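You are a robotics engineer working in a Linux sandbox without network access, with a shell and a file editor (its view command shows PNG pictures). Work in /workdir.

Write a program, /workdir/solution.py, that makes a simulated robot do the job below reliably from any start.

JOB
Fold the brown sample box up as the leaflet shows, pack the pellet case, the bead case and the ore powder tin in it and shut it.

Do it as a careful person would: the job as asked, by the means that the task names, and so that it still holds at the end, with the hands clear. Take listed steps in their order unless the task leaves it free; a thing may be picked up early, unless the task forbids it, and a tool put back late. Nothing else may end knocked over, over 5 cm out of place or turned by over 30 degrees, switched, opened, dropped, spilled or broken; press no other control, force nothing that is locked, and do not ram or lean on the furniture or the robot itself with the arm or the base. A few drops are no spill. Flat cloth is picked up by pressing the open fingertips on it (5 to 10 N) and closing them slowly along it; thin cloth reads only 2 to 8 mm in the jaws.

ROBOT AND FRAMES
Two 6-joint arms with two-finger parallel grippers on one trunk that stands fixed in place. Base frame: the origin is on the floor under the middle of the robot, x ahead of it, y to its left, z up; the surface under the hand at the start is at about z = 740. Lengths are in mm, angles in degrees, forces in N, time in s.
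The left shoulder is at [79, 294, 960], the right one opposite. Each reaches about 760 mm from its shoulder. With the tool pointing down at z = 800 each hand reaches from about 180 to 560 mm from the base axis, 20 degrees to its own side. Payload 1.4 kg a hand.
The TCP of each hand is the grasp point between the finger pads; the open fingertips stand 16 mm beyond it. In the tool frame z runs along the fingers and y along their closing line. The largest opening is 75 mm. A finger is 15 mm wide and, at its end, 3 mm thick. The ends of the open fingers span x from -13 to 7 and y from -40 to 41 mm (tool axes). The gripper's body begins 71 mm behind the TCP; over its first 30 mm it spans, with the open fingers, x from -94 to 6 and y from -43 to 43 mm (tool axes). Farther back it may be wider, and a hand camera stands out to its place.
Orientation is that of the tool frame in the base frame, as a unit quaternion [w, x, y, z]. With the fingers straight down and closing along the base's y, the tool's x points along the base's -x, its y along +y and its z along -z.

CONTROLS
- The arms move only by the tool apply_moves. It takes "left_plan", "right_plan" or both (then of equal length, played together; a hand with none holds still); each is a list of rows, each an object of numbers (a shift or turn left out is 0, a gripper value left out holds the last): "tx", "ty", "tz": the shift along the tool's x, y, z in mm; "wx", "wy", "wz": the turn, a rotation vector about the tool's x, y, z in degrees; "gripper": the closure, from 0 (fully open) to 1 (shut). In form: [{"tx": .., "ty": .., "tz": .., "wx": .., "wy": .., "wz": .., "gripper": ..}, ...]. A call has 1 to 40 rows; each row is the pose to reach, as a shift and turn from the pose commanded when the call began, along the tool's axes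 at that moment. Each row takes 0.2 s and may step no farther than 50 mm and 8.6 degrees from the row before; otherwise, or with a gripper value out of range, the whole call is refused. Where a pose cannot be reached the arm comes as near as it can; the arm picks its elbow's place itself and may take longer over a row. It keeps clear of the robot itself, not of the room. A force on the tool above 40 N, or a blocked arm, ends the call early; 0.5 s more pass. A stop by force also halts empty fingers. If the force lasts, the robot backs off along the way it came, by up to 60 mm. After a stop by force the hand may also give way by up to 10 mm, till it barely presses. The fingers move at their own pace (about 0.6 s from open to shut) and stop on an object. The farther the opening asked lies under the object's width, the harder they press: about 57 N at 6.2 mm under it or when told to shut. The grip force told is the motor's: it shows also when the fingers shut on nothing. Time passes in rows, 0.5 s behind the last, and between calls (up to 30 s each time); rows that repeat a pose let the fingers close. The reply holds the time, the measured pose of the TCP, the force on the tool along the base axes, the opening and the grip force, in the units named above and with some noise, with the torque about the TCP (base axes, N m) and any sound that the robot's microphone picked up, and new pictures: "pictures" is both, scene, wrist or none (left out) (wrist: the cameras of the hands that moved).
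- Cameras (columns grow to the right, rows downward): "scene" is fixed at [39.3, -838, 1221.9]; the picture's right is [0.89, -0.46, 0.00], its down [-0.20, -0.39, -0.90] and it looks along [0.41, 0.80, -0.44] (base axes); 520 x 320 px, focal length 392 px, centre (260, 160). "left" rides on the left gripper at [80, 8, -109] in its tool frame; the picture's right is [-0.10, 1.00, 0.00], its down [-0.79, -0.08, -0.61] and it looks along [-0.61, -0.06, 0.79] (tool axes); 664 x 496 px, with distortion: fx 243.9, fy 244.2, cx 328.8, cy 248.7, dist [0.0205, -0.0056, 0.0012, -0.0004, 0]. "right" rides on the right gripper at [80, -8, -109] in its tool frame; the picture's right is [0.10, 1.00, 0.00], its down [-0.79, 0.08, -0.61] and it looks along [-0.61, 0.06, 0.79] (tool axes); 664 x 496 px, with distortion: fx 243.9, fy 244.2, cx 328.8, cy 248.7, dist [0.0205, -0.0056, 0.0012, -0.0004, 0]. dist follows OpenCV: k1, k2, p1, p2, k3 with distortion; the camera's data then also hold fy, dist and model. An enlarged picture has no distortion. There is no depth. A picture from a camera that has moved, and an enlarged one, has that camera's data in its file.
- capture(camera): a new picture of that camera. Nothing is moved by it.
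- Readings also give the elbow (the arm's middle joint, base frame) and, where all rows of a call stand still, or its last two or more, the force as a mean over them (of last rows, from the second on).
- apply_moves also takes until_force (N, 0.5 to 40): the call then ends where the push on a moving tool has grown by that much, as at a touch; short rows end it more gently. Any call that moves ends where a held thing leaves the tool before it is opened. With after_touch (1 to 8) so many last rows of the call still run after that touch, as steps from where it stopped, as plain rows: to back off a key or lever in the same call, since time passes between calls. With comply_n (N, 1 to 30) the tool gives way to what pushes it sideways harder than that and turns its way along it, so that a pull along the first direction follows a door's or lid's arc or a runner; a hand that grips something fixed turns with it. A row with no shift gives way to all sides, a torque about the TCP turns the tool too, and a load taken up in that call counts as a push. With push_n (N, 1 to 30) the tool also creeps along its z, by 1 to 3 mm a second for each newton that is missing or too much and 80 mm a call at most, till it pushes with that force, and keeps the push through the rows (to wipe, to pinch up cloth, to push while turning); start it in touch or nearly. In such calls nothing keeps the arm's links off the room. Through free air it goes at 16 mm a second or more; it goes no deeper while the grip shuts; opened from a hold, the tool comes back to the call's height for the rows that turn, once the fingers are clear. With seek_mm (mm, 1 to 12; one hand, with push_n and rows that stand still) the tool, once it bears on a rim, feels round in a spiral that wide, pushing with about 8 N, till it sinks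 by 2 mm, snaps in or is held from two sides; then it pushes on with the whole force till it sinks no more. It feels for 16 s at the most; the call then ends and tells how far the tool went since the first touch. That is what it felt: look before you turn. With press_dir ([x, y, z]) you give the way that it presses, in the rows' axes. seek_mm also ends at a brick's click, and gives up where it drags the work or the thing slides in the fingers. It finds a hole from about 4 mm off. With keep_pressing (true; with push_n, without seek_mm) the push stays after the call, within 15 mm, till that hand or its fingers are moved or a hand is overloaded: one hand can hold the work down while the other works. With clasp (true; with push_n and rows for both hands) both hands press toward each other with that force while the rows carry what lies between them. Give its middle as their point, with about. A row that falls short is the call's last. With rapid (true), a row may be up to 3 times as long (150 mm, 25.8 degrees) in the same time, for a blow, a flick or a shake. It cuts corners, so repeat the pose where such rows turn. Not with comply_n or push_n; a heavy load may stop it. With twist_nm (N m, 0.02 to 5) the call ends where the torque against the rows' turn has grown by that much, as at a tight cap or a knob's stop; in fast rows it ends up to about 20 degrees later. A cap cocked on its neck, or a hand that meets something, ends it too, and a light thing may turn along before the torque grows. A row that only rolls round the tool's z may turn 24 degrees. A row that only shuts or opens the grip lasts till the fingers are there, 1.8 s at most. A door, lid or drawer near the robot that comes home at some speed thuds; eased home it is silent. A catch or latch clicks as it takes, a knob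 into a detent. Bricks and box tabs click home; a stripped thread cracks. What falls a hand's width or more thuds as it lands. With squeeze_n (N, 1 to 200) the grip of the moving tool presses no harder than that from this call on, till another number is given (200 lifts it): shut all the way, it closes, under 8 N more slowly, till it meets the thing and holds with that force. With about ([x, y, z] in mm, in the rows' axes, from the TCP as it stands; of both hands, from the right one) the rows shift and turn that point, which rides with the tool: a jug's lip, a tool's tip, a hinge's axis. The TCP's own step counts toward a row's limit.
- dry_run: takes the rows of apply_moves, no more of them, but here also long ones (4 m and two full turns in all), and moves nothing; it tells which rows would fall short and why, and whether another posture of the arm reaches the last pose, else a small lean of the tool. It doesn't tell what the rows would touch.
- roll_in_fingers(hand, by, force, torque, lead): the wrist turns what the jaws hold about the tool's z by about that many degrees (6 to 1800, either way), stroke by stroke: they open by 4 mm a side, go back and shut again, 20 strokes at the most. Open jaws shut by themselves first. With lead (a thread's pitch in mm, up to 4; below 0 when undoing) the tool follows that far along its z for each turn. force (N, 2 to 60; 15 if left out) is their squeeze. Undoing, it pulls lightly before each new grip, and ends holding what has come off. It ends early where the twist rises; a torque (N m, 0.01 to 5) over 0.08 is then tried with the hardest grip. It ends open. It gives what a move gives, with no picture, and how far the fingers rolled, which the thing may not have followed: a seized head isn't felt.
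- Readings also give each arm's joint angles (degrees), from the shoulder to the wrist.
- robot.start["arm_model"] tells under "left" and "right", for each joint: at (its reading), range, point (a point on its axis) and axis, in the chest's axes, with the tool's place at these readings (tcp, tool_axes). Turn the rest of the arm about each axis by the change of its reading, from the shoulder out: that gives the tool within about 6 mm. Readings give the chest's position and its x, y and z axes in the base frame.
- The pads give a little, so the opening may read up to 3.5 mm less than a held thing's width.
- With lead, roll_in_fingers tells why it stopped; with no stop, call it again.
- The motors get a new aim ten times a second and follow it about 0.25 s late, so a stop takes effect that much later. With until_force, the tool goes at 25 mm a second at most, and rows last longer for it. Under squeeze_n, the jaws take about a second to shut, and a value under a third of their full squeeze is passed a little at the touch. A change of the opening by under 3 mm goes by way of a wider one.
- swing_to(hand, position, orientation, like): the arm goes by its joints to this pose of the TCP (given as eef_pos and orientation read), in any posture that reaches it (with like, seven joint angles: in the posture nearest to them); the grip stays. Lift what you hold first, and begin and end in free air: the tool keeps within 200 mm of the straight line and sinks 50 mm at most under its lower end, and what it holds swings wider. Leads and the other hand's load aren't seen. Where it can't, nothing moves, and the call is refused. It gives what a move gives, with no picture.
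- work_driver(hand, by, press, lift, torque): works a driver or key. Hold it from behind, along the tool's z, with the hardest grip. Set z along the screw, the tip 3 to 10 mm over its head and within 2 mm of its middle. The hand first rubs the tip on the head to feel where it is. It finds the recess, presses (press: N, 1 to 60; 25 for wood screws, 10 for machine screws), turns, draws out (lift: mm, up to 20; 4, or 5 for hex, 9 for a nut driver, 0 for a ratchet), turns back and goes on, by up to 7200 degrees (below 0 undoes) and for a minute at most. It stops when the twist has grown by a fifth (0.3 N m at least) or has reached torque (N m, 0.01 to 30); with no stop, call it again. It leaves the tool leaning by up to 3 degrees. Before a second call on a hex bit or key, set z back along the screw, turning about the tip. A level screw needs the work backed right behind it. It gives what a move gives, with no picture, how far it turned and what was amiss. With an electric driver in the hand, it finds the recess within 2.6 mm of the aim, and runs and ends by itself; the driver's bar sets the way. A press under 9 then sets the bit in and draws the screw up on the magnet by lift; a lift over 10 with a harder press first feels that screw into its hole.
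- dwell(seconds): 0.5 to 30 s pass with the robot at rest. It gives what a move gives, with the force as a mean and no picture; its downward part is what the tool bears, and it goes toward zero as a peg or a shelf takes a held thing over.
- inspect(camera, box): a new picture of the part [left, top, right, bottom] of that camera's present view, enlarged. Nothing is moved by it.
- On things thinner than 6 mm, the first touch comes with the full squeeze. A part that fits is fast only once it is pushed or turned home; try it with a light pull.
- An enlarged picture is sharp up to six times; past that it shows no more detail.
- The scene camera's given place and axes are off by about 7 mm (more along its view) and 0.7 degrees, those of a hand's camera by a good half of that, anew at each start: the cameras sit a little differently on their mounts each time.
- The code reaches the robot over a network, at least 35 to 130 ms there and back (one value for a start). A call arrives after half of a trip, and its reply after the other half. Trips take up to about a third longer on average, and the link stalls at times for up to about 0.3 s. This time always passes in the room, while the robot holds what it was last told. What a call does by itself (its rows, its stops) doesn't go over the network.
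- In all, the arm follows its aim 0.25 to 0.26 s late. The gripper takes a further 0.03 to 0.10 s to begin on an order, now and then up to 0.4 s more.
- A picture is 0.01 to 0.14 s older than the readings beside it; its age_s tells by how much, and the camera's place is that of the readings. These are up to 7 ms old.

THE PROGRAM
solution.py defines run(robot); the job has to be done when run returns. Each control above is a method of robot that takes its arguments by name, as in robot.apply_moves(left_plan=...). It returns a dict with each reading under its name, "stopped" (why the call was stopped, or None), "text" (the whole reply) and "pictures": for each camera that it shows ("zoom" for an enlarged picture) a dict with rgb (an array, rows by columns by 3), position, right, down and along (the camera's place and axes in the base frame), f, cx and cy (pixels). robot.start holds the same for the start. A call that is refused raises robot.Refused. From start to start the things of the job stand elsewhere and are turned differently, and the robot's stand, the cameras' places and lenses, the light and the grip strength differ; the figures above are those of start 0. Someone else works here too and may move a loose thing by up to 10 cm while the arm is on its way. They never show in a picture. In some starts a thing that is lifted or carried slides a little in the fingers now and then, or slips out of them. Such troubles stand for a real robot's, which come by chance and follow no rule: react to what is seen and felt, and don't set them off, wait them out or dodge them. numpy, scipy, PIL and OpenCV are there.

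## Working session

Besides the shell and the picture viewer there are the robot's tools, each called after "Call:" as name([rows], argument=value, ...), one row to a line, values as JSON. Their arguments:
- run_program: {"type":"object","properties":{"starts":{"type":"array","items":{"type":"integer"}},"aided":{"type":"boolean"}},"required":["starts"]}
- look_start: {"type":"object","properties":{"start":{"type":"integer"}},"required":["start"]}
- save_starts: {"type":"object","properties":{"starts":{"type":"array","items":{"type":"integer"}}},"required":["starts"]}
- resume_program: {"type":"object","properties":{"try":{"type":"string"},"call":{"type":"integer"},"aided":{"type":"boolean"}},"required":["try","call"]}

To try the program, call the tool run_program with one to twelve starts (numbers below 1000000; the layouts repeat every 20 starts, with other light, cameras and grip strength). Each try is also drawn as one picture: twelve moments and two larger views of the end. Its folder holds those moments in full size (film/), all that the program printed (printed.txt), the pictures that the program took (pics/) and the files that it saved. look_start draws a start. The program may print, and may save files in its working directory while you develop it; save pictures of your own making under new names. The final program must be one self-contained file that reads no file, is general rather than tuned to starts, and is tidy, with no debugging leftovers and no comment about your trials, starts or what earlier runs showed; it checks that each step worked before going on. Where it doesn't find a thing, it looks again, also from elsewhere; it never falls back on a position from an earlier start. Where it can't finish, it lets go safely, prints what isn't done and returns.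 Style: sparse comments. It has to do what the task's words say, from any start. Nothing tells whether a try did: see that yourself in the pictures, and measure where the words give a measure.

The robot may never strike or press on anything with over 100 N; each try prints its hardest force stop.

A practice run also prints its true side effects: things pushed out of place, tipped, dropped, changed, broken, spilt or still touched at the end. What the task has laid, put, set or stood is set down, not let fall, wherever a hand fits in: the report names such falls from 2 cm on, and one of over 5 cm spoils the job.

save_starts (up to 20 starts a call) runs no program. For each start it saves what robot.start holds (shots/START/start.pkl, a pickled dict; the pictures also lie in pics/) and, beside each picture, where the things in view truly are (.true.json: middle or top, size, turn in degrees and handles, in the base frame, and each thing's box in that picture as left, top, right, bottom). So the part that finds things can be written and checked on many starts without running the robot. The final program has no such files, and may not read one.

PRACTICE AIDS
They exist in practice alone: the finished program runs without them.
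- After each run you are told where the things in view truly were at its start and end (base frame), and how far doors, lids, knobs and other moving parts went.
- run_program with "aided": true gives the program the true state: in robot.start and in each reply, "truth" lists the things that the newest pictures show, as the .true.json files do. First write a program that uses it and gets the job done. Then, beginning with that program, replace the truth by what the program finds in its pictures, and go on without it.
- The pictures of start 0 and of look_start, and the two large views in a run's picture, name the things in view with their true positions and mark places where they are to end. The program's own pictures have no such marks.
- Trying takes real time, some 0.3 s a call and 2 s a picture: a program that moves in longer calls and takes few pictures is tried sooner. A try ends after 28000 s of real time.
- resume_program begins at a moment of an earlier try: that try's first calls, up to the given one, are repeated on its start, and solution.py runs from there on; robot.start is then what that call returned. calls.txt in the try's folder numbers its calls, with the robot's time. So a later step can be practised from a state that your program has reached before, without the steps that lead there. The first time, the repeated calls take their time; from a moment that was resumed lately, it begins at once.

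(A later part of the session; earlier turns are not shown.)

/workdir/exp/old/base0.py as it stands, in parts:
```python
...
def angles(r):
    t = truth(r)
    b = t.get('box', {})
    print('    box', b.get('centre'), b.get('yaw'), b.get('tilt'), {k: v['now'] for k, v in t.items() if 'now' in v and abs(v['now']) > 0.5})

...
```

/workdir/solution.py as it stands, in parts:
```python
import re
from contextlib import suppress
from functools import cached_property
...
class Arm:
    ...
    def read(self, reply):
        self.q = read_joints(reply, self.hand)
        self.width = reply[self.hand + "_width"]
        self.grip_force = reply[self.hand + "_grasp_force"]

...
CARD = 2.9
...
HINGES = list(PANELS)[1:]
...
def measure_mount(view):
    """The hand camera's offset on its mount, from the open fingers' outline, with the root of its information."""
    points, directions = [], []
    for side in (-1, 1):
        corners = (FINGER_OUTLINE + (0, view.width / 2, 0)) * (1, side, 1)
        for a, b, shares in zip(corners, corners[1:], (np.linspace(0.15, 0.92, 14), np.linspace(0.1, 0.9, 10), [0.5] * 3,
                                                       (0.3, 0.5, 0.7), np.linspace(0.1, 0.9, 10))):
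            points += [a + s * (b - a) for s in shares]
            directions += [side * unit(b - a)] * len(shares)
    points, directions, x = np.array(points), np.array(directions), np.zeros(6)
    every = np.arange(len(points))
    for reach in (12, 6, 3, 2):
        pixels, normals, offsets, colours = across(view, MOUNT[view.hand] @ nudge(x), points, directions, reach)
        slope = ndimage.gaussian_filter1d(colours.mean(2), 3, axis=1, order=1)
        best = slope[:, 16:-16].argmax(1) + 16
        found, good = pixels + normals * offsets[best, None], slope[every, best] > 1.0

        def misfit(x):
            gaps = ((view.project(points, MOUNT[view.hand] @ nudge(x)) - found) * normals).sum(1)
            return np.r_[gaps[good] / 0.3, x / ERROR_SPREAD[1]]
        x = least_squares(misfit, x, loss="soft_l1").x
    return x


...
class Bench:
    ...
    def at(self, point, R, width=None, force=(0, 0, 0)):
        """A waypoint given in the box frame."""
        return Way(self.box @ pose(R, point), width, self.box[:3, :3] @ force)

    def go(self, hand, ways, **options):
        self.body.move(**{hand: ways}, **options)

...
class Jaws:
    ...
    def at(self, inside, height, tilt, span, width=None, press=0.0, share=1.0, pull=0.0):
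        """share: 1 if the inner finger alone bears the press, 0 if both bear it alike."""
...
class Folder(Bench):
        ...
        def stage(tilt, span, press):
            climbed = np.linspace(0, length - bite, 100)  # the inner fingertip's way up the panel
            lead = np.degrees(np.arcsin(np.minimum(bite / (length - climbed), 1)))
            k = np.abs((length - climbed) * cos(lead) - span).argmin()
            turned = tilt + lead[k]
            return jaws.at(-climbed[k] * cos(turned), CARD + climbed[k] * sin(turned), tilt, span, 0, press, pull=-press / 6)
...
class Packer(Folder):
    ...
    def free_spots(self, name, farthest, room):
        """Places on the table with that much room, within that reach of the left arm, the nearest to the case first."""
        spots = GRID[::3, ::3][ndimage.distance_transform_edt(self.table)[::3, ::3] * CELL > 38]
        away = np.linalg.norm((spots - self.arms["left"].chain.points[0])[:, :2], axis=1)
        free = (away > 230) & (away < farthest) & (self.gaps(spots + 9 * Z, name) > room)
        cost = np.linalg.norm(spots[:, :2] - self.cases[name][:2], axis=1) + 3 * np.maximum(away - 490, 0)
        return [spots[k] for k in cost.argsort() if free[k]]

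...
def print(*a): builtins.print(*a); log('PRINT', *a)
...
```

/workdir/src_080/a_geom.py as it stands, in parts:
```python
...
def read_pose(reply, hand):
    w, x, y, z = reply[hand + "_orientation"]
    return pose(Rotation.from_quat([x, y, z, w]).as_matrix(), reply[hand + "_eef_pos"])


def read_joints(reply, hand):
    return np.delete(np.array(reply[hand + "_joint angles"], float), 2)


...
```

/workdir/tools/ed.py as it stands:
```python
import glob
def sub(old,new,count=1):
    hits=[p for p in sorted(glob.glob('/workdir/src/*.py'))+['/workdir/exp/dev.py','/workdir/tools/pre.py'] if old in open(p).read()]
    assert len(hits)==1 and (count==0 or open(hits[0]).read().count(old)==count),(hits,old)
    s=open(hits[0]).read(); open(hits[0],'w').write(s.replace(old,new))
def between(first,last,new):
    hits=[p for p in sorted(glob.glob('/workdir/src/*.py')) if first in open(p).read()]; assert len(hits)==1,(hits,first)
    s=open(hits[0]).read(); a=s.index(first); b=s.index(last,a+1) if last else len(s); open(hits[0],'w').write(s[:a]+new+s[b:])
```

```bash
cd /workdir; cat src/f_fold.py
```

```text
def cos(degrees):
    return np.cos(np.radians(degrees))


def sin(degrees):
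    return np.sin(np.radians(degrees))


BLANK_Y, BOX_Y = -135.0, -96.0  # where both hands reach the box, before and after its front is up
# For each step: the least and the greatest x of the box's middle, its least distance from the leaflet, and its y.
PLACES = {"far side": (345, 405, 158, BLANK_Y), "near side": (364, 420, 125, BLANK_Y), "near ears": (355, 425, 125, BLANK_Y),
          "far ears": (350, 403, 157, BLANK_Y), "inner": (350, 408, 143, BOX_Y), "flap": (350, 420, 130, BOX_Y),
          "far wing": (345, 412, 154, BOX_Y), "near wing": (372, 425, 118, BOX_Y), "back": (375, 412, 108, BOX_Y)}
PRISED = 55  # a panel that rests at this angle has been creased past upright
EAR_REST = {"back": 76, "front": 64}
SPRUNG_FRONT = {"front": 50.0, "top": 42.0, "inner": 25.0}  # how the rolled wall springs back unless its tabs catch


class Jaws:
    """Waypoints for a hand that closes across a crease, given by the place of its inner fingertip."""

    def __init__(self, job, hand, name, along=0.0, lean=0.0):
        self.frame = job.box @ flat_crease(name) @ pose(p=(0, along, -CARD / 2))
        outward = self.frame[:3, 3] - job.arms[hand].chain.points[0]
        yaw = 90 * np.sign((job.box[:3, 1] if "wing" in name else outward) @ self.frame[:3, 1])
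        self.R = aim(yaw, lean)

    def at(self, inside, height, tilt, span, width=None, press=0.0, share=1.0, pull=0.0):
        """share: 1 if the inner finger alone bears the press, 0 if both bear it alike."""
        lean = about(Y, -tilt)
        half = lean @ X * span / 2
        T = self.frame @ pose(lean @ self.R, vec(-inside, 0, height) + half)
        force = self.frame[:3, :3] @ (pull, 0, -press)
        return Way(T, width, force, np.cross(force, self.frame[:3, :3] @ half * share / 1000))


class Folder(Bench):
    def place(self, step):
        """The range of x, and the y, where the box has to lie for a step."""
        nearest, farthest, room, y = PLACES[step]
        front = np.percentile(GRID[self.table][:, 0], 1)
        nearest = max(nearest, front + 90 if "near" in step else min(385, front + 72))
        return nearest, min(max(farthest, nearest + 18), self.leaflet[0] - room), y

    def straddle(self, name, inside, tilt, span, inward=0.0):
        """Sets the open right hand down across a crease, its inner finger just touching the card."""
        jaws = Jaws(self, "right", name)
        self.go("right", [jaws.at(inside, self.edge(name)[1] + 18, tilt, span, span), jaws.at(inside, 13, tilt, span)])
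        self.go("right", [jaws.at(inside + inward, 11, tilt, span), jaws.at(inside + inward, CARD, tilt, span, press=1)], speed=14)
        return jaws

    def edge(self, name):
        """How far a panel's free edge lies outside its crease, and how high."""
        length = (np.subtract(PANELS[name][3], PANELS[name][1]) @ PANELS[name][2]).max()
        return length * cos(self.angles[name]), length * max(0, sin(self.angles[name]))

    def prise(self, name):
        """Bends a panel up: the inner finger stands in the crease, and the edge sticks to the outer pad while the hand tilts."""
        out, up = self.edge(name)
        length, bite, level = np.hypot(out, up), min(up + 1, 42), -3.5 if up < 10 else -1
        jaws = self.straddle(name, 7, level, out + 16)

        def stage(tilt, span, press):
            climbed = np.linspace(0, length - bite, 100)  # the inner fingertip's way up the panel
            lead = np.degrees(np.arcsin(np.minimum(bite / (length - climbed), 1)))
            k = np.abs((length - climbed) * cos(lead) - span).argmin()
            turned = tilt + lead[k]
            return jaws.at(-climbed[k] * cos(turned), CARD + climbed[k] * sin(turned), tilt, span, 0, press, pull=-press / 6)
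        pinch = [jaws.at(7, CARD, level, out + 16, press=9), jaws.at(2, CARD, level, out, out, 9, share=0.7, pull=-1)]
        self.go("right", pinch, hold=3, squeeze_n=7.5)
        self.go("right", [stage(tilt, out, press) for tilt, press in ((0, 17), (12, 17), (22, 17), (32, 15), (42, 11))], speed=40, squeeze_n=14)
        span = self.arms["right"].width
        if bite < 13 or abs(span - out) > 8 or self.arms["right"].grip_force < 3:
            return self.go("right", [jaws.at(10, CARD + 2, 42, 74, 74), jaws.at(10, CARD + 4, 42, 74), jaws.at(10, 70, 0, 74)], speed=80)
        tilt = 40 if "near" in name else 47
        ways = [stage(min(tilt, 42), span, 6) for span in np.linspace(span, 0, max(2, int(span / 4.5) + 1))[1:]]
        self.go("right", ways[0])
        bent = stage(tilt, 0, 6)
        bent.moment -= 0.2 * jaws.frame[:3, 1]
        self.go("right", ways + [bent], speed=80, squeeze_n=200)
        self.go("right", [stage(20, 0, 4), stage(-10, 0, 3)], speed=70)
        self.go("right", [Way(stage(-10, 0, 0).T, 40)] * 2 + [jaws.at(15, 70, 0, 74, 74)], speed=80)

    def curl(self, name):
        """Folds an upright panel over toward the inner finger, which holds the box down, and presses it flat."""
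        inside = min(72 - self.edge(name)[0], 60)
        jaws = self.straddle(name, inside - 10, 1, 74, inward=10)
        over = [jaws.at(inside, CARD, min(28, 5 * k), span, span, press=19, pull=-k / 12)
                for k, span in enumerate(np.linspace(74, inside - 33, 12))]
        flat = jaws.at(inside, CARD, 0, inside - 33, press=19, share=0, pull=-1)
        self.go("right", over + [flat], squeeze_n=50, hold=1)
        self.go("right", over[::-2] + [jaws.at(inside, CARD, 0, 74, 74), jaws.at(inside - 12, 20, 0, 74), jaws.at(inside - 15, 70, 0, 74)], speed=80)

    def measure_panel(self, name, inside=10, again=False):
        """A leaning panel is best seen from over its crease, an upright one from farther inside."""
        self.rise("right", height=68)
        self.body.swing(right=Jaws(self, "right", name).at(inside, 72, 0, 74, 74))
        self.observe("right", name)
        if (self.angles[name] > 78) != (inside > 50) and not again:
            self.measure_panel(name, 122 - inside, True)

    def stand_up(self, name, least=PRISED):
        """Works a side, wing or flap until it rests at that angle or more."""
        for stroke in range(12):
            if self.angles[name] < least and (self.settle(*self.place(name), slack=6 * bool(stroke)) or not stroke):
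                self.measure_panel(name)
            if self.angles[name] < PRISED:
                self.prise(name)
                self.measure_panel(name)
            elif self.angles[name] < least:
                self.curl(name)
                self.measure_panel(name, inside=112)
            else:
                return
        raise Trouble(f"the {name} does not stay up")

    def raise_sides(self):
        self.travel(PARKED["left"])
        for name in ("far side", "near side"):
            self.stand_up(name)

    def hold_side(self, hand, side, v, slant=6):
        """Clamps a side between the pads and presses it on the table, the hand leaning back from the box's middle."""
        u = SIDES[side]
        R = about(Y, slant * u) @ aim(-90 * np.sign(v), 45)
        loose, held = 85 + 50 * cos(self.angles[side + " side"]), 84.5 + 24 * sin(slant)
        self.body.swing(**{hand: self.at((u * loose, v, 75), R, 52)})
        self.go(hand, self.at((u * loose, v, 24), R), speed=80)
        self.go(hand, [self.at((u * (loose + held) / 2, v, 24), R, 0), self.at((u * held, v, 24), R)], hold=1, squeeze_n=200)
        self.check_grip(hand, f"{side} side")
        self.go(hand, self.at((u * held, v, 24), R, force=-12 * Z))
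        self.angles[side + " side"] = 90.0 - slant

    def check_grip(self, hand, what, least=1.0, most=5.0):
        if not least < self.arms[hand].width < most:
            self.go(hand, self.arms[hand].way, hold=2)
        if not least < self.arms[hand].width < most:
            raise Trouble(f"the {hand} hand does not hold the {what}")

    def release_side(self, hand, side):
        way = self.arms[hand].way
        self.go(hand, [way.moved(), way.moved(self.box[:3, :3] @ (SIDES[side] * 14, 0, 5), 52)], hold=1)
        self.rise(hand)

    def fold_ear(self, hand, side, end, angle):
        name, u, v = f"{side} {end} ear", SIDES[side], ENDS[end]
        R = aim(-90 * v, 42)

        def behind(turned, gap=5.0, up=0.0, push=0.0):
            T = folded({**self.angles, name: turned})[name]
            return self.at(apply(T, (u * 112, v * 130, CARD / 2 - gap)) + up * Z, R, 0, push * T[:3, 2])
        self.observe(hand, name)
        for _ in range(3):
            first = self.angles[name]
            self.go(hand, [behind(first, 18, 55), behind(first, 18)], speed=100)
            self.go(hand, [behind(turned, push=turned / 110) for turned in np.linspace(first, angle, 11)], speed=55)
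            self.go(hand, [behind(angle - 35), behind(angle - 70, 12), behind(angle - 70, 12, 50)], speed=80)
            self.observe(hand, name)
            if self.angles[name] >= EAR_REST[end]:
                return
        raise Trouble(f"the {name} does not stay in")

    def fold_ears(self):
        for side, end in (("near", "front"), ("near", "back"), ("far", "back"), ("far", "front")):
            holder, pusher, v, angle = ("left", "right", 55, 168) if end == "back" else ("right", "left", -30, 145)
            if self.angles[f"{side} {end} ear"] < EAR_REST[end] - 3:
                self.settle(*self.place(side + " ears"), slack=4)
                self.rise(*HANDS)
                self.body.swing(**{pusher: self.at((0, ENDS[end] * 150, 85), aim(-90 * ENDS[end], 42), 0)})
                self.hold_side(holder, side, v)
                self.fold_ear(pusher, side, end, angle)
                self.release_side(holder, side)
                self.observe(pusher, side + " side")

    def raise_front(self):
        """The right hand tips the box so that the left can grip the inner wall, crease it and pull the front wall up by it."""
        jaws = Jaws(self, "left", "front", along=-12, lean=16)
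        held, lift = self.arms["right"].way, max(0, 1 - self.angles["front"] / 18) * Z

        def pushing(front, top, span, push):
            inner = front + top
            out, up = 53.3 * cos(front) + 40 * cos(inner) + 2 * sin(inner), 53.3 * sin(front) + 40 * sin(inner) - 2 * cos(inner)
            return jaws.at(-out, up + CARD / 2, min(inner - 90, 0), -span, span, -push * cos(inner), pull=-push * sin(inner))
        self.rise("left", height=95)
        self.body.swing(left=jaws.at(-140, 70, -45, -50, 50))
        self.body.move(left=jaws.at(-140, 13, -45, -50), right=held.moved(30 * lift), speed=80)
        self.body.move(left=jaws.at(-95, 13, -45, -50), right=held.moved(52 * lift))
        self.body.move(left=jaws.at(-86, 33, -45, -50, press=-1, pull=-1), right=held.moved(25 * lift))
        upright = self.box @ hinge((84.4, 0, CARD / 2), Y, -6) @ inverse(self.box) @ held.T
        self.go("right", [held.moved(), Way(upright, force=held.force)])
        closing = [jaws.at(-93 * cos(front), 93 * sin(front), -45, -span, span, press=-1, pull=-1)
                   for front, span in ((26, 40), (31, 30), (36, 20), (41, 10), (44, 0))]
        self.angles["front"] = 15.0
        self.go("left", closing, hold=2, squeeze_n=200)
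        self.check_grip("left", "inner wall")
        self.go("left", [pushing(front, 8, 0, 1.7) for front in (50, 63, 76, 88)])
        self.go("left", [pushing(90, top, min(30, top), 3.5) for top in (12, 24, 36, 48, 60, 70)])
        self.go("left", [pushing(88, 55, 30, 1), pushing(65, 42, 30, 0), pushing(42, 25, 30, 0)])
        self.rise("left", height=115)
        self.angles.update({"front": 45.0, "top": 23.0, "inner": 1.0, "far side": 89.0})

    def on_inner_wall(self, front, rolled, u, lean, tilt, swivel, span, push, hold=0.0, yaw=-90):
        """One fingertip on the inner wall; the other toward the near side, or swivelled toward the front wall."""
        frame = folded({"front": front, "top": min(rolled, 90), "inner": max(0, rolled - 90)})["inner"]
        tip, force = apply(frame, (u, 188, -1)) - 5 * cos(swivel) * Y, push * frame[:3, 2]
        R = about(Z, -swivel) @ about(Y, -tilt)
        way = self.at(tip - R @ X * span / 2, R @ aim(yaw, lean), span, force + hold * X)
        way.moment = self.box[:3, :3] @ np.cross(R @ X * span / 2000, force)
        return way

    def roll_over(self):
        """One finger rolls the inner wall over the ears; the other holds the near side upright, then backs the front wall."""
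        front, rolled = self.angles["front"], self.angles["top"] + self.angles["inner"]
        u = min(-42, -30 - 35 * cos(self.angles["near side"]))
        raising = [(front, rolled, u, 45, 18, 0, 74, 0), ((front + 90) / 2, rolled + 13, u, 36, 23, 0, 74, 1.5),
                   (90, max(52, rolled + 15), u, 26, 23, 0, 74, 2.5), (90, max(64, rolled + 15), u, 22, 24, 0, 74, 3)]
        rolling = [(90, 72, -28, 18, 26, 0, 64, 3.2, 3), (90, 88, -28, 12, 16, 0, 60, 3.5, 2.5), (90, 108, -28, 6, 4, 0, 60, 4.5, 2.5),
                   (90, 122, -30, 4, 0, 8, 74, 4.5), (90, 126, -30, 2, 0, 45, 74, 4.5), (90, 130, -28, 0, 0, 78, 60, 4.5),
                   (90, 140, -24, 0, 0, 78, 38, 4)]
        outside = self.on_inner_wall(*raising[0]).moved(32 * self.box[:3, 1])
        self.body.swing(left=outside.moved(45 * Z))
        self.go("left", [outside] + [self.on_inner_wall(*stage) for stage in raising], speed=80)
        self.angles.update(SPRUNG_FRONT)
        self.go("left", [self.on_inner_wall(*stage) for stage in rolling], speed=70)
        self.press_tabs(-90)

    def roll_curled(self):
        """For a wall that has sprung back: one finger holds the front wall up, the other rights the near side, then rolls."""
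        def backing(tip, swivel, lean, tilt, span, push, hold=0.0, press=0.0):
            R = about(Z, swivel) @ about(Y, tilt)
            return self.at(tip - R @ X * span / 2, R @ aim(-90, lean), span, (hold, -push, -press))
        u, v = -40 - 52 * cos(self.angles["near side"]), 105 + 56 * cos(self.angles["front"])
        stages = [((u, v, 32), 25, 28, 0, 74, 0), ((u, 112, 35), 32, 28, 0, 74, 1.5), ((-38, 112, 37), 35, 30, -3, 58, 1.5, 3),
                  ((-34, 94, 41), 15, 36, -4, 54, 3, 3), ((-34, 94, 41), 15, 36, -4, 74, 3), ((-32, 94, 42), 20, 24, 30, 74, 3),
                  ((-28, 93, 42), 90, 0, 34, 74, 3), ((-28, 93, 42), 90, 0, 44, 58, 3), ((-26, 93, 38), 90, 0, 18, 43, 2.5, 0, 2),
                  ((-24, 93, 34), 94, 0, -5, 39, 1.5, 0, 3)]
        self.body.swing(left=backing(*stages[0]).moved(75 * Z))
        self.angles.update(SPRUNG_FRONT)
        self.go("left", [backing(*stage) for stage in stages] + [self.on_inner_wall(90, 140, -22, 0, 0, 82, 36, 4, yaw=90)], speed=70)
        self.press_tabs(90)

    def press_tabs(self, yaw):
        deep = self.on_inner_wall(90, 158, -18, 0, 0, 78, 30, 0, yaw=yaw)
        pinch = self.on_inner_wall(90, 172, -18, 0, 0, 78, 14, 0, yaw=yaw).moved(width=0)
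        for press in (6, 10):
            self.go("left", [deep, deep.moved(force=-press * Z)], hold=1)
            self.go("left", pinch, hold=5, squeeze_n=200)
            self.stroke_down()
            if self.body.clicks >= 2:
                break
        self.go("left", pinch.moved(width=44), hold=1)
        self.rise("left", height=100)

    def stroke_down(self):
        """The fingers slip down the pinched front wall, which drives its tabs into their slots, and open."""
        pinch = self.arms["left"].way
        self.go("left", pinch.moved(force=-14 * Z), hold=2, squeeze_n=8)
        self.go("left", [pinch, pinch.moved(width=20), pinch.moved(width=30)], hold=1)

    def draw_by_side(self, x, y):
        """The right hand draws the box along by the side that it holds, till its middle is at least at x and y."""
        held, shift = self.arms["right"].way, np.maximum(vec(x, y, 0) - self.box[:3, 3], 0)
        self.go("right", [held.moved(), held.moved(shift), held.moved(shift, force=held.force)])
        self.box = pose(p=shift) @ self.box

    def fold_front(self):
        flat = self.angles["front"] + self.angles["top"] < 30
        self.settle(*self.place("far ears" if flat else "inner"), slack=4)
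        self.hold_side("right", "far", -30, slant=6 * flat)
        if flat:
            self.draw_by_side(0, BLANK_Y)
            self.observe("left")
            self.raise_front()
            self.draw_by_side(PLACES["inner"][0] + 4, BOX_Y)
        self.body.swing(left=self.vantage("left"))
        self.observe("left", "front", "inner" if self.angles["inner"] > 10 else "top")
        self.body.clicks = 0
        if self.angles["top"] + self.angles["inner"] < 58:
            self.roll_over()
        else:
            self.roll_curled()
        self.release_side("right", "far")

    def front_stands(self):
        self.travel(self.vantage("left"))
        if self.locked or self.body.clicks >= 2:
            return True
        self.observe("left", "far side", *("front", "near side") * bool(self.angles["front"]))
        return self.angles["front"] > 72 and self.angles["near side"] > 82

    def lock_front(self):
        if not self.front_stands():
            self.fold_front()
            if not self.front_stands():
                raise Trouble("the inner wall has not locked over the ears")
        self.locked = True
        self.angles.update({name: 90.0 for name in HINGES if "side" in name or "front" in name}, top=80.0, inner=99.0)
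        self.observe("left")
        for _ in range(3):
            if self.body.clicks < 2:
                self.hold_front()
                self.stroke_down()
                self.travel(self.vantage("left"))
                self.observe("left")

    def raise_lid_rim(self):
        self.body.swing(left=PARKED["left"])
        self.stand_up("flap")  # creased no farther, so that it presses on the inner wall and holds the lid
        self.stand_up("far wing", 88)
        self.stand_up("near wing", 88)

    def raise_back(self):
        """Lifts the lid by its flap until the back wall stands against the sides."""
        self.settle(*self.place("back"))
        self.hold_side("left", "near", 35, slant=-1)
        self.observe("right")
        jaws, flap = Jaws(self, "right", "flap", along=-10, lean=31), self.angles["flap"]

        def holding(back, width=None, out=0.0):
            bent = min(flap, 142 - back)
            frames = folded({"back": back * 0.87, "lid": back * 0.13, "flap": bent})
            _, v, z = apply(frames["flap"], (0, -336 - out, CARD / 2))
            return jaws.at(v + 310, z, back + bent - 90, 0, width, pull=-back / 100)
        self.body.swing(right=holding(0, 36, 55))
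        self.go("right", [holding(0), holding(0, 0)], hold=2, squeeze_n=200)
        self.check_grip("right", "flap")
        self.go("right", [holding(back) for back in range(9, 100, 10)], speed=90)
        self.go("right", [holding(back) for back in (80, 70, 55)] + [holding(55, 50)] * 2 + [holding(50, 50, 50)], speed=90)
        self.angles.update(back=24.0, lid=-2.0, flap=flap - 3)
        self.body.swing(right=PARKED["right"])
        self.release_side("left", "near")
        self.body.swing(left=self.vantage("left"))
        self.observe("left", "back", "lid")
        if self.angles["back"] < 17:
            raise Trouble("the back wall has not come up")

    def hold_front(self):
        jaws = Jaws(self, "left", "front", along=-28, lean=14)
        self.travel(jaws.at(23, 90, 0, 40, 40))
        self.go("left", [jaws.at(23, 39, 0, 40), jaws.at(3, 39, 0, 0, 0)], hold=2, squeeze_n=200)
        self.check_grip("left", "front wall", 5, 13)
        return jaws

    def slide(self, goal):
        """Once the lid is off the table, the box is drawn by its front wall."""
        if self.angles["back"] < 12:
            return super().slide(goal)
        self.hold_front()
        there = Way(goal @ inverse(self.box) @ self.arms["left"].way.T)
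        self.go("left", [there, there, there.moved(width=40)], hold=2)
        self.box = goal
        self.travel(self.vantage("left"))
        self.observe("left")

    def behind_lid(self, turned, gap=4.0, push=0.0):
        back = min(turned - self.angles["lid"], 90)
        T = folded({"back": back, "lid": turned - back})["lid"]
        yaw, lean = np.interp(turned, (25, 70), (-32, -20)), np.interp(turned, (40, 90, 180), (62, 52, 42))
        R = aim(yaw, lean, yaw + 90)
        return self.at(apply(T, (20, np.interp(turned, (20, 60, 180), (-298, -285, -280)), -gap)), R, 0, push * T[:3, 2])

    def push_lid_over(self):
        """The right hand pushes the lid; the left holds the front wall, then backs it, then tucks the flap in."""
        def tucking(lid, flap, gap=1.0):
            _, v, z = apply(folded({"back": 90, "lid": lid, "flap": flap})["flap"], (0, -339, -gap))
            return jaws.at(89.3 - v, z, -50, 0, 0, pull=min(0, self.angles["flap"] - flap) / 18)
        jaws, right, behind = self.hold_front(), self.arms["right"], self.behind_lid
        self.go("left", jaws.at(3, 39, 0, 0, press=6))
        first = self.angles["back"] + self.angles["lid"]
        start, waiting = behind(first, 25).moved(-45 * self.box[:3, 1]), jaws.at(-38, 100, -50, 0, 0)
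        self.body.swing(right=Way(pose(aim(-30, 35, 60), start.T[:3, 3] + 100 * Z), 0))
        self.go("right", [start, behind(first, 25)])
        self.go("right", [behind(turned, 6, 0.8) for turned in np.linspace(first, 108, 9)], speed=90)
        self.go("left", [jaws.at(3, 39, 0, 0), jaws.at(-2, 42, -5, -18, 18), jaws.at(-2, 44, -20, -28, 28),
                         jaws.at(-2, 46, -45, -28, pull=-0.7)])
        self.go("right", [behind(turned, push=1.2) for turned in (120, 132, 145)])
        self.go("left", [jaws.at(-12, 50, -45, -28), jaws.at(-18, 75, -50, -28), waiting])
        for flap in (110, 118, 126):
            self.go("right", behind(160, push=1.2))
            if apart(right.tip(), right.way.T)[0] > 18:
                break
            self.go("left", [tucking(70, 40, 10), tucking(70, 70, 4), tucking(70, 90), tucking(71, flap)])
            self.body.move(left=tucking(78, flap - 2), right=behind(170, push=1.5), speed=30)
            self.go("left", [jaws.at(-20, 80, -50, 0), waiting])
            self.go("right", [behind(180, 2, 2), behind(180, 2, 5)])
            if right.tip()[2, 3] < TABLE + 63:
                break
        self.go("right", [behind(180, 2), behind(172, 2), behind(150, 2), behind(135, 10)], speed=40)

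    def measure_lid(self):
        """From the front one sees whether the lid has sprung open, from behind whether it is right down."""
        self.body.swing(left=self.vantage("left"), right=PARKED["right"])
        self.observe("left", "back", "lid")
        if self.angles["back"] > 80:
            self.body.swing(left=PARKED["left"], right=self.at((0, -215, 100), aim(20, 25, 90), 0))
            self.observe("right", "lid")
        return self.angles["back"] + self.angles["lid"]

    def shut_lid(self):
        if not self.attempt or self.measure_lid() < 135:
            self.settle(*self.place("back"), slack=15)
            self.push_lid_over()
        for push in (5, 8, 11):
            turned = self.measure_lid()
            if turned > 175:
                return self.body.swing(**PARKED)
            if turned < 135:
                break
            above = self.behind_lid(turned, 40)
            self.body.swing(right=above)
            self.go("right", [self.behind_lid(180, 2, 2), self.behind_lid(180, 2, push), above], speed=40)
        raise Trouble("the lid is not shut")
```

```bash
cd /workdir; PYTHONPATH=tools python3 - <<'E'
from ed import *
sub("from the open fingers' outline, with the root of its information.","from the open fingers' outline.")
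sub("import re\nfrom contextlib",'"""Folds the sample box as its leaflet shows, packs the three cases in it and shuts it."""\nimport re\nfrom contextlib')
E
cat src/*.py > solution.py; python3 -m py_compile solution.py; python3 - <<'E'
import ast,re,collections
s=open('/workdir/solution.py').read()
t=ast.parse(s)
names=collections.Counter(re.findall(r'[A-Za-z_]\w*',s))
for n in ast.walk(t):
    if isinstance(n,(ast.FunctionDef,ast.ClassDef)) and names[n.name]<2: print('unused',n.name)
for n in t.body:
    if isinstance(n,ast.Assign):
        for x in ast.walk(n.targets[0]):
            if isinstance(x,ast.Name) and names[x.id]<2: print('unused',x.id)
print(max(map(len,s.split('\n'))), sum(len(l)>135 for l in s.split('\n')))
print(re.findall(r'open\(|pickle|truth|imwrite',s))
E
cp -r src src_082; md5sum solution.py
```

```text
unused read_pose
unused run
149 6
[]
874a9fa90a08b7082f0472a78ef07993  solution.py
```

```bash
cd /workdir; grep -n read_pose -r src exp/dev.py tools/*.py | head; awk 'length>135{print FILENAME": "FNR": "length": "$0}' src/*.py
```

```text
src/a_geom.py:66:def read_pose(reply, hand):
tools/t1.py:8:        T=c.forward(read_joints(s,h))[0]; R=read_pose(s,h)
tools/t1.py:16:        M=inverse(read_pose(s,h))@C
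tools/t5.py:7:        v=View(p); w=l['r'][h+'_width']; T=read_pose(l['r'],h)
tools/t5.py:22:    v=View(l['r']['pictures']['zoom']); T=read_pose(l['last'],'right')
src/dd_track.py: 115: 136:         spread = np.r_[15, 15, 4, 0.7, 0.7, 0.7, 0.2, 0.2, 0.2, [5 if name in loose else 2 if angles[name] else 0.2 for name in HINGES]]
src/dd_track.py: 151: 137:         return place, {name: angles[name] and bent[name] for name in HINGES}, found.sum() / (found.sum() + missed.sum() + 3), doubt.max()
src/f_fold.py: 73: 144:         self.go("right", [stage(tilt, out, press) for tilt, press in ((0, 17), (12, 17), (22, 17), (32, 15), (42, 11))], speed=40, squeeze_n=14)
src/f_fold.py: 76: 137:             return self.go("right", [jaws.at(10, CARD + 2, 42, 74, 74), jaws.at(10, CARD + 4, 42, 74), jaws.at(10, 70, 0, 74)], speed=80)
src/f_fold.py: 94: 149:         self.go("right", over[::-2] + [jaws.at(inside, CARD, 0, 74, 74), jaws.at(inside - 12, 20, 0, 74), jaws.at(inside - 15, 70, 0, 74)], speed=80)
src/g_pack.py: 96: 139:             handy = [spot for spot in self.free_spots(name, 540, 60 - 3 * self.attempt) if np.linalg.norm((spot - expected)[:2]) > 30][:60]
```

```bash
cd /workdir; PYTHONPATH=tools python3 - <<'E'
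from ed import *
between("def read_pose(reply, hand):","def read_joints(reply, hand):","")
sub("""spread = np.r_[15, 15, 4, 0.7, 0.7, 0.7, 0.2, 0.2, 0.2, [5 if name in loose else 2 if angles[name] else 0.2 for name in HINGES]]""",
"""play = [5 if name in loose else 2 if angles[name] else 0.2 for name in HINGES]
        spread = np.r_[15, 15, 4, 0.7, 0.7, 0.7, 0.2, 0.2, 0.2, play]""")
sub("""        return place, {name: angles[name] and bent[name] for name in HINGES}, found.sum() / (found.sum() + missed.sum() + 3), doubt.max()""",
"""        share = found.sum() / (found.sum() + missed.sum() + 3)
        return place, {name: angles[name] and bent[name] for name in HINGES}, share, doubt.max()""")
sub("""        self.go("right", [stage(tilt, out, press) for tilt, press in ((0, 17), (12, 17), (22, 17), (32, 15), (42, 11))], speed=40, squeeze_n=14)""",
"""        tilting = [stage(tilt, out, press) for tilt, press in ((0, 17), (12, 17), (22, 17), (32, 15), (42, 11))]
        self.go("right", tilting, speed=40, squeeze_n=14)""")
sub("""            return self.go("right", [jaws.at(10, CARD + 2, 42, 74, 74), jaws.at(10, CARD + 4, 42, 74), jaws.at(10, 70, 0, 74)], speed=80)""",
"""            away = [jaws.at(10, CARD + 2, 42, 74, 74), jaws.at(10, CARD + 4, 42, 74), jaws.at(10, 70, 0, 74)]
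            return self.go("right", away, speed=80)""")
sub("""        self.go("right", over[::-2] + [jaws.at(inside, CARD, 0, 74, 74), jaws.at(inside - 12, 20, 0, 74), jaws.at(inside - 15, 70, 0, 74)], speed=80)""",
"""        away = [jaws.at(inside, CARD, 0, 74, 74), jaws.at(inside - 12, 20, 0, 74), jaws.at(inside - 15, 70, 0, 74)]
        self.go("right", over[::-2] + away, speed=80)""")
sub("""            handy = [spot for spot in self.free_spots(name, 540, 60 - 3 * self.attempt) if np.linalg.norm((spot - expected)[:2]) > 30][:60]""",
"""            free = self.free_spots(name, 540, 60 - 3 * self.attempt)
            handy = [spot for spot in free if np.linalg.norm((spot - expected)[:2]) > 30][:60]""")
E
sed -n 58,72p src/a_geom.py; cat src/*.py > solution.py; python3 -m py_compile solution.py && python3 -c "import solution"; rm -rf src_082; cp -r src src_082; md5sum solution.py; diff -r src_080 src | grep -c '^[<>]'
```

```text
    R = A[:3, :3] @ turn(s * turn_of(A[:3, :3].T @ B[:3, :3]))
    return pose(R, A[:3, 3] + s * (B[:3, 3] - A[:3, 3]))


def apart(A, B):
    return np.linalg.norm(A[:3, 3] - B[:3, 3]), np.degrees(np.linalg.norm(turn_of(A[:3, :3].T @ B[:3, :3])))


def read_joints(reply, hand):
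    return np.delete(np.array(reply[hand + "_joint angles"], float), 2)


class Chain:
    """Kinematics of one arm; joint angles in degrees."""

c3fb3f95b0e3a34ef56bfcc656902f07  solution.py
55
```

Call:
run_program(starts=[107,119,111,112,114,116,102,100,103,105,108,109])

```text
start 107: the program ran to its end; ended at 1245 s after 613 calls; force stops 0; side effects: none; picture: runs/082_start107/film.png
truly, at the start (base frame, mm): brown sample box middle [357.0, -219.0, 741.0], turned -175.0 degrees; pellet case middle [331.0, 34.0, 749.0], turned 32.0 degrees; brown sample box inside top [357.0, -221.0, 743.0], turned -175.0 degrees; bead case middle [441.0, 82.0, 749.0], turned -150.0 degrees; ore powder tin middle [549.0, 0.0, 749.0], turned -123.0 degrees; brown sample box inner wall middle [342.0, -44.0, 741.0], turned to -0.0 degrees (shut 90.0, open 0.0); brown sample box wall top middle [345.0, -74.0, 741.0], turned to -0.0 degrees (shut 90.0, open 0.0); brown sample box front wall middle [347.0, -104.0, 741.0], turned to -0.0 degrees (shut 90.0, open 0.0); brown sample box right front ear middle [237.0, -113.0, 741.0], turned to -0.0 degrees (shut 90.0, open 0.0); brown sample box right side middle [246.0, -228.0, 741.0], turned to 0.0 degrees (shut 90.0, open 0.0); brown sample box back wall middle [366.0, -334.0, 741.0], turned to -0.0 degrees (shut 90.0, open 0.0); brown sample box right back ear middle [256.0, -343.0, 741.0], turned to 0.0 degrees (shut 90.0, open 0.0); brown sample box left side middle [467.0, -210.0, 741.0], turned to -0.0 degrees (shut 90.0, open 0.0); brown sample box left front ear middle [457.0, -95.0, 741.0], turned to -0.0 degrees (shut 90.0, open 0.0); brown sample box left back ear middle [476.0, -324.0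, 741.0], turned to 0.0 degrees (shut 90.0, open 0.0); sample box leaflet middle [625.0, -278.0, 885.0], turned -89.0 degrees
truly, at the end (base frame, mm): brown sample box middle [410.0, -93.0, 741.0], turned 178.0 degrees; brown sample box wall top middle [413.0, -7.0, 795.0], turned to 80.6 degrees (shut 90.0, open 0.0); brown sample box right front ear middle [358.0, -5.0, 768.0], turned to 89.6 degrees (shut 90.0, open 0.0); brown sample box front wall middle [413.0, -4.0, 768.0], turned to 89.5 degrees (shut 90.0, open 0.0); brown sample box inner wall middle [412.0, -11.0, 769.0], turned to 98.5 degrees (shut 90.0, open 0.0); brown sample box lid flap middle [412.0, -15.0, 766.0], turned to 85.5 degrees (shut 90.0, open 0.0); cloth tray middle [456.0, 379.0, 755.0], turned -90.0 degrees; sample box leaflet middle [625.0, -278.0, 885.0], turned -89.0 degrees; brown sample box back wall middle [407.0, -183.0, 768.0], turned to 87.8 degrees (shut 90.0, open 0.0); brown sample box right side middle [326.0, -90.0, 768.0], turned to 90.7 degrees (shut 90.0, open 0.0); brown sample box lid middle [410.0, -100.0, 791.0], turned to 94.4 degrees (shut 90.0, open 0.0); brown sample box right lid wing middle [331.0, -95.0, 770.0], turned to 91.0 degrees (shut 90.0, open 0.0); brown sample box left side middle [493.0, -96.0, 768.0], turned to 90.6 degrees (shut 90.0, open 0.0)
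truly, parts that move: brown sample box inner wall turns from 90 (shut) to 0 (open) degrees: -0 at the start, -0 to 110.1 on the way, 98.5 at the end; brown sample box wall top turns from 90 (shut) to 0 (open) degrees: -0 at the start, -0.3 to 96 on the way, 80.6 at the end; brown sample box front wall turns from 90 (shut) to 0 (open) degrees: -0 at the start, -0 to 90.5 on the way, 89.5 at the end; brown sample box right front ear turns from 90 (shut) to 0 (open) degrees: -0 at the start, -0.2 to 147 on the way, 89.6 at the end; brown sample box right side turns from 90 (shut) to 0 (open) degrees: 0 at the start, 0 to 131 on the way, 90.7 at the end; brown sample box back wall turns from 90 (shut) to 0 (open) degrees: -0 at the start, -0.8 to 90.5 on the way, 87.8 at the end; brown sample box right back ear turns from 90 (shut) to 0 (open) degrees: 0 at the start, 0 to 169.8 on the way, 89.5 at the end; brown sample box left side turns from 90 (shut) to 0 (open) degrees: -0 at the start, -0 to 136.5 on the way, 90.6 at the end
While packing the cases: the left hand does not hold the pellet case.
The box is folded, packed and shut.

start 119: the program ran to its end; ended at 899 s after 456 calls; force stops 0; side effects: none; picture: runs/082_start119/film.png
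truly, at the start (base frame, mm): brown sample box middle [435.0, -233.0, 741.0], turned -171.0 degrees; pellet case middle [390.0, 97.0, 749.0], turned -116.0 degrees; brown sample box inside top [436.0, -234.0, 743.0], turned -171.0 degrees; bead case middle [388.0, 12.0, 749.0], turned -63.0 degrees; ore powder tin middle [627.0, -16.0, 749.0], turned -22.0 degrees; brown sample box right side middle [326.0, -250.0, 741.0], turned to -0.0 degrees (shut 90.0, open 0.0); brown sample box right front ear middle [308.0, -137.0, 741.0], turned to -0.0 degrees (shut 90.0, open 0.0); clean marker middle [323.0, 400.0, 749.0], turned -90.0 degrees; brown sample box front wall middle [417.0, -118.0, 741.0], turned to -0.0 degrees (shut 90.0, open 0.0); brown sample box wall top middle [412.0, -89.0, 741.0], turned to -0.0 degrees (shut 90.0, open 0.0); brown sample box right back ear middle [344.0, -364.0, 741.0], turned to 0.0 degrees (shut 90.0, open 0.0); brown sample box inner wall middle [408.0, -60.0, 741.0], turned to -0.0 degrees (shut 90.0, open 0.0); brown sample box back wall middle [453.0, -347.0, 741.0], turned to -0.0 degrees (shut 90.0, open 0.0); brown sample box left side middle [545.0, -215.0, 741.0], turned to -0.0 degrees (shut 90.0, open 0.0); brown sample box left front ear middle [526.0, -102.0, 741.0], turned to -0.0 degrees (shut 90.0, open 0.0); cloth tray middle [506.0, 379.0, 755.0], turned -90.0 degrees
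truly, at the end (base frame, mm): brown sample box middle [384.0, -338.0, 741.0], turned 158.0 degrees; pellet case middle [362.0, -289.0, 752.0], turned -80.0 degrees; brown sample box inside top [384.0, -339.0, 743.0], turned 158.0 degrees; bead case middle [370.0, -366.0, 752.0], turned -69.0 degrees; ore powder tin middle [431.0, -317.0, 752.0], turned -38.0 degrees; brown sample box lid flap middle [339.0, -452.0, 950.0], turned to 72.7 degrees (shut 90.0, open 0.0); brown sample box lid middle [334.0, -465.0, 858.0], turned to 47.7 degrees (shut 90.0, open 0.0); brown sample box right lid wing middle [267.0, -417.0, 863.0], turned to 89.3 degrees (shut 90.0, open 0.0); brown sample box left lid wing middle [415.0, -475.0, 863.0], turned to 90.7 degrees (shut 90.0, open 0.0); brown sample box right back ear middle [302.0, -398.0, 767.0], turned to 88.5 degrees (shut 90.0, open 0.0); brown sample box left back ear middle [403.0, -438.0, 767.0], turned to 88.8 degrees (shut 90.0, open 0.0); brown sample box back wall middle [344.0, -440.0, 758.0], turned to 38.1 degrees (shut 90.0, open 0.0); brown sample box right front ear middle [366.0, -238.0, 767.0], turned to 89.6 degrees (shut 90.0, open 0.0); brown sample box wall top middle [416.0, -258.0, 795.0], turned to 80.4 degrees (shut 90.0, open 0.0); brown sample box right side middle [307.0, -307.0, 768.0], turned to 91.1 degrees (shut 90.0, open 0.0); brown sample box front wall middle [417.0, -255.0, 768.0], turned to 89.6 degrees (shut 90.0, open 0.0)
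truly, parts that move: brown sample box right side turns from 90 (shut) to 0 (open) degrees: -0 at the start, -0 to 126.8 on the way, 91.1 at the end; brown sample box right front ear turns from 90 (shut) to 0 (open) degrees: -0 at the start, -0 to 150.4 on the way, 89.6 at the end; brown sample box front wall turns from 90 (shut) to 0 (open) degrees: -0 at the start, -0 to 90.5 on the way, 89.6 at the end; brown sample box wall top turns from 90 (shut) to 0 (open) degrees: -0 at the start, -0.3 to 97 on the way, 80.4 at the end; brown sample box right back ear turns from 90 (shut) to 0 (open) degrees: 0 at the start, 0 to 170.1 on the way, 88.5 at the end; brown sample box inner wall turns from 90 (shut) to 0 (open) degrees: -0 at the start, -0 to 110.6 on the way, 98.7 at the end; brown sample box back wall turns from 90 (shut) to 0 (open) degrees: -0 at the start, -0.8 to 38.1 on the way, 38.1 at the end; brown sample box left side turns from 90 (shut) to 0 (open) degrees: -0 at the start, -0 to 137.3 on the way, 91.2 at the end
While making room: the left hand does not hold the pellet case.
While shutting the lid: the left hand cannot reach [539. -57. 890.].
While shutting the lid: the left hand cannot reach [539. -57. 890.].
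While shutting the lid: the left hand cannot reach [539. -57. 890.].
While shutting the lid: the left hand cannot reach [539. -57. 890.].
While shutting the lid: the left hand cannot reach [539. -57. 890.].
While shutting the lid: the left hand cannot reach [539. -57. 890.].
Not done: shutting the lid

start 111: the program ran to its end; ended at 892 s after 463 calls; force stops 0; side effects: none; picture: runs/082_start111/film.png
truly, at the start (base frame, mm): brown sample box middle [459.0, -218.0, 741.0], turned 171.0 degrees; pellet case middle [523.0, 84.0, 749.0], turned 148.0 degrees; brown sample box inside top [458.0, -220.0, 743.0], turned 171.0 degrees; bead case middle [426.0, 79.0, 749.0], turned 69.0 degrees; ore powder tin middle [346.0, 37.0, 749.0], turned -6.0 degrees; clean marker middle [373.0, 450.0, 749.0], turned -90.0 degrees; brown sample box right side middle [349.0, -202.0, 741.0], turned to -0.0 degrees (shut 90.0, open 0.0); brown sample box right front ear middle [367.0, -88.0, 741.0], turned to -0.0 degrees (shut 90.0, open 0.0); brown sample box right back ear middle [332.0, -316.0, 741.0], turned to 0.0 degrees (shut 90.0, open 0.0); brown sample box front wall middle [476.0, -104.0, 741.0], turned to -0.0 degrees (shut 90.0, open 0.0); brown sample box wall top middle [480.0, -74.0, 741.0], turned to -0.0 degrees (shut 90.0, open 0.0); brown sample box inner wall middle [485.0, -45.0, 741.0], turned to -0.0 degrees (shut 90.0, open 0.0); brown sample box back wall middle [441.0, -333.0, 741.0], turned to -0.0 degrees (shut 90.0, open 0.0); brown sample box right lid wing middle [325.0, -431.0, 741.0], turned to 0.0 degrees (shut 90.0, open 0.0); cloth tray middle [556.0, 429.0, 755.0], turned -90.0 degrees; brown sample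 box left side middle [568.0, -235.0, 741.0], turned to -0.0 degrees (shut 90.0, open 0.0)
truly, at the end (base frame, mm): brown sample box middle [421.0, -91.0, 741.0], turned -180.0 degrees; brown sample box wall top middle [420.0, -5.0, 795.0], turned to 80.6 degrees (shut 90.0, open 0.0); brown sample box right front ear middle [366.0, -5.0, 768.0], turned to 89.6 degrees (shut 90.0, open 0.0); brown sample box front wall middle [420.0, -1.0, 768.0], turned to 89.5 degrees (shut 90.0, open 0.0); brown sample box inner wall middle [420.0, -8.0, 769.0], turned to 98.5 degrees (shut 90.0, open 0.0); brown sample box lid flap middle [420.0, -13.0, 766.0], turned to 85.5 degrees (shut 90.0, open 0.0); brown sample box right back ear middle [366.0, -177.0, 768.0], turned to 89.5 degrees (shut 90.0, open 0.0); brown sample box back wall middle [421.0, -181.0, 768.0], turned to 87.9 degrees (shut 90.0, open 0.0); brown sample box right side middle [337.0, -91.0, 768.0], turned to 90.4 degrees (shut 90.0, open 0.0); brown sample box right lid wing middle [342.0, -95.0, 770.0], turned to 91.5 degrees (shut 90.0, open 0.0); brown sample box lid middle [421.0, -98.0, 791.0], turned to 94.3 degrees (shut 90.0, open 0.0); brown sample box left side middle [504.0, -90.0, 768.0], turned to 90.8 degrees (shut 90.0, open 0.0); cloth tray middle [556.0, 429.0, 755.0], turned -90.0 degrees; sample box leaflet middle [716.0, -304.0, 885.0], turned -90.0 degrees; chute middle [393.0, -773.0, 765.0], turned -90.0 degrees; chute middle [478.0, -773.0, 765.0], turned 90.0 degrees
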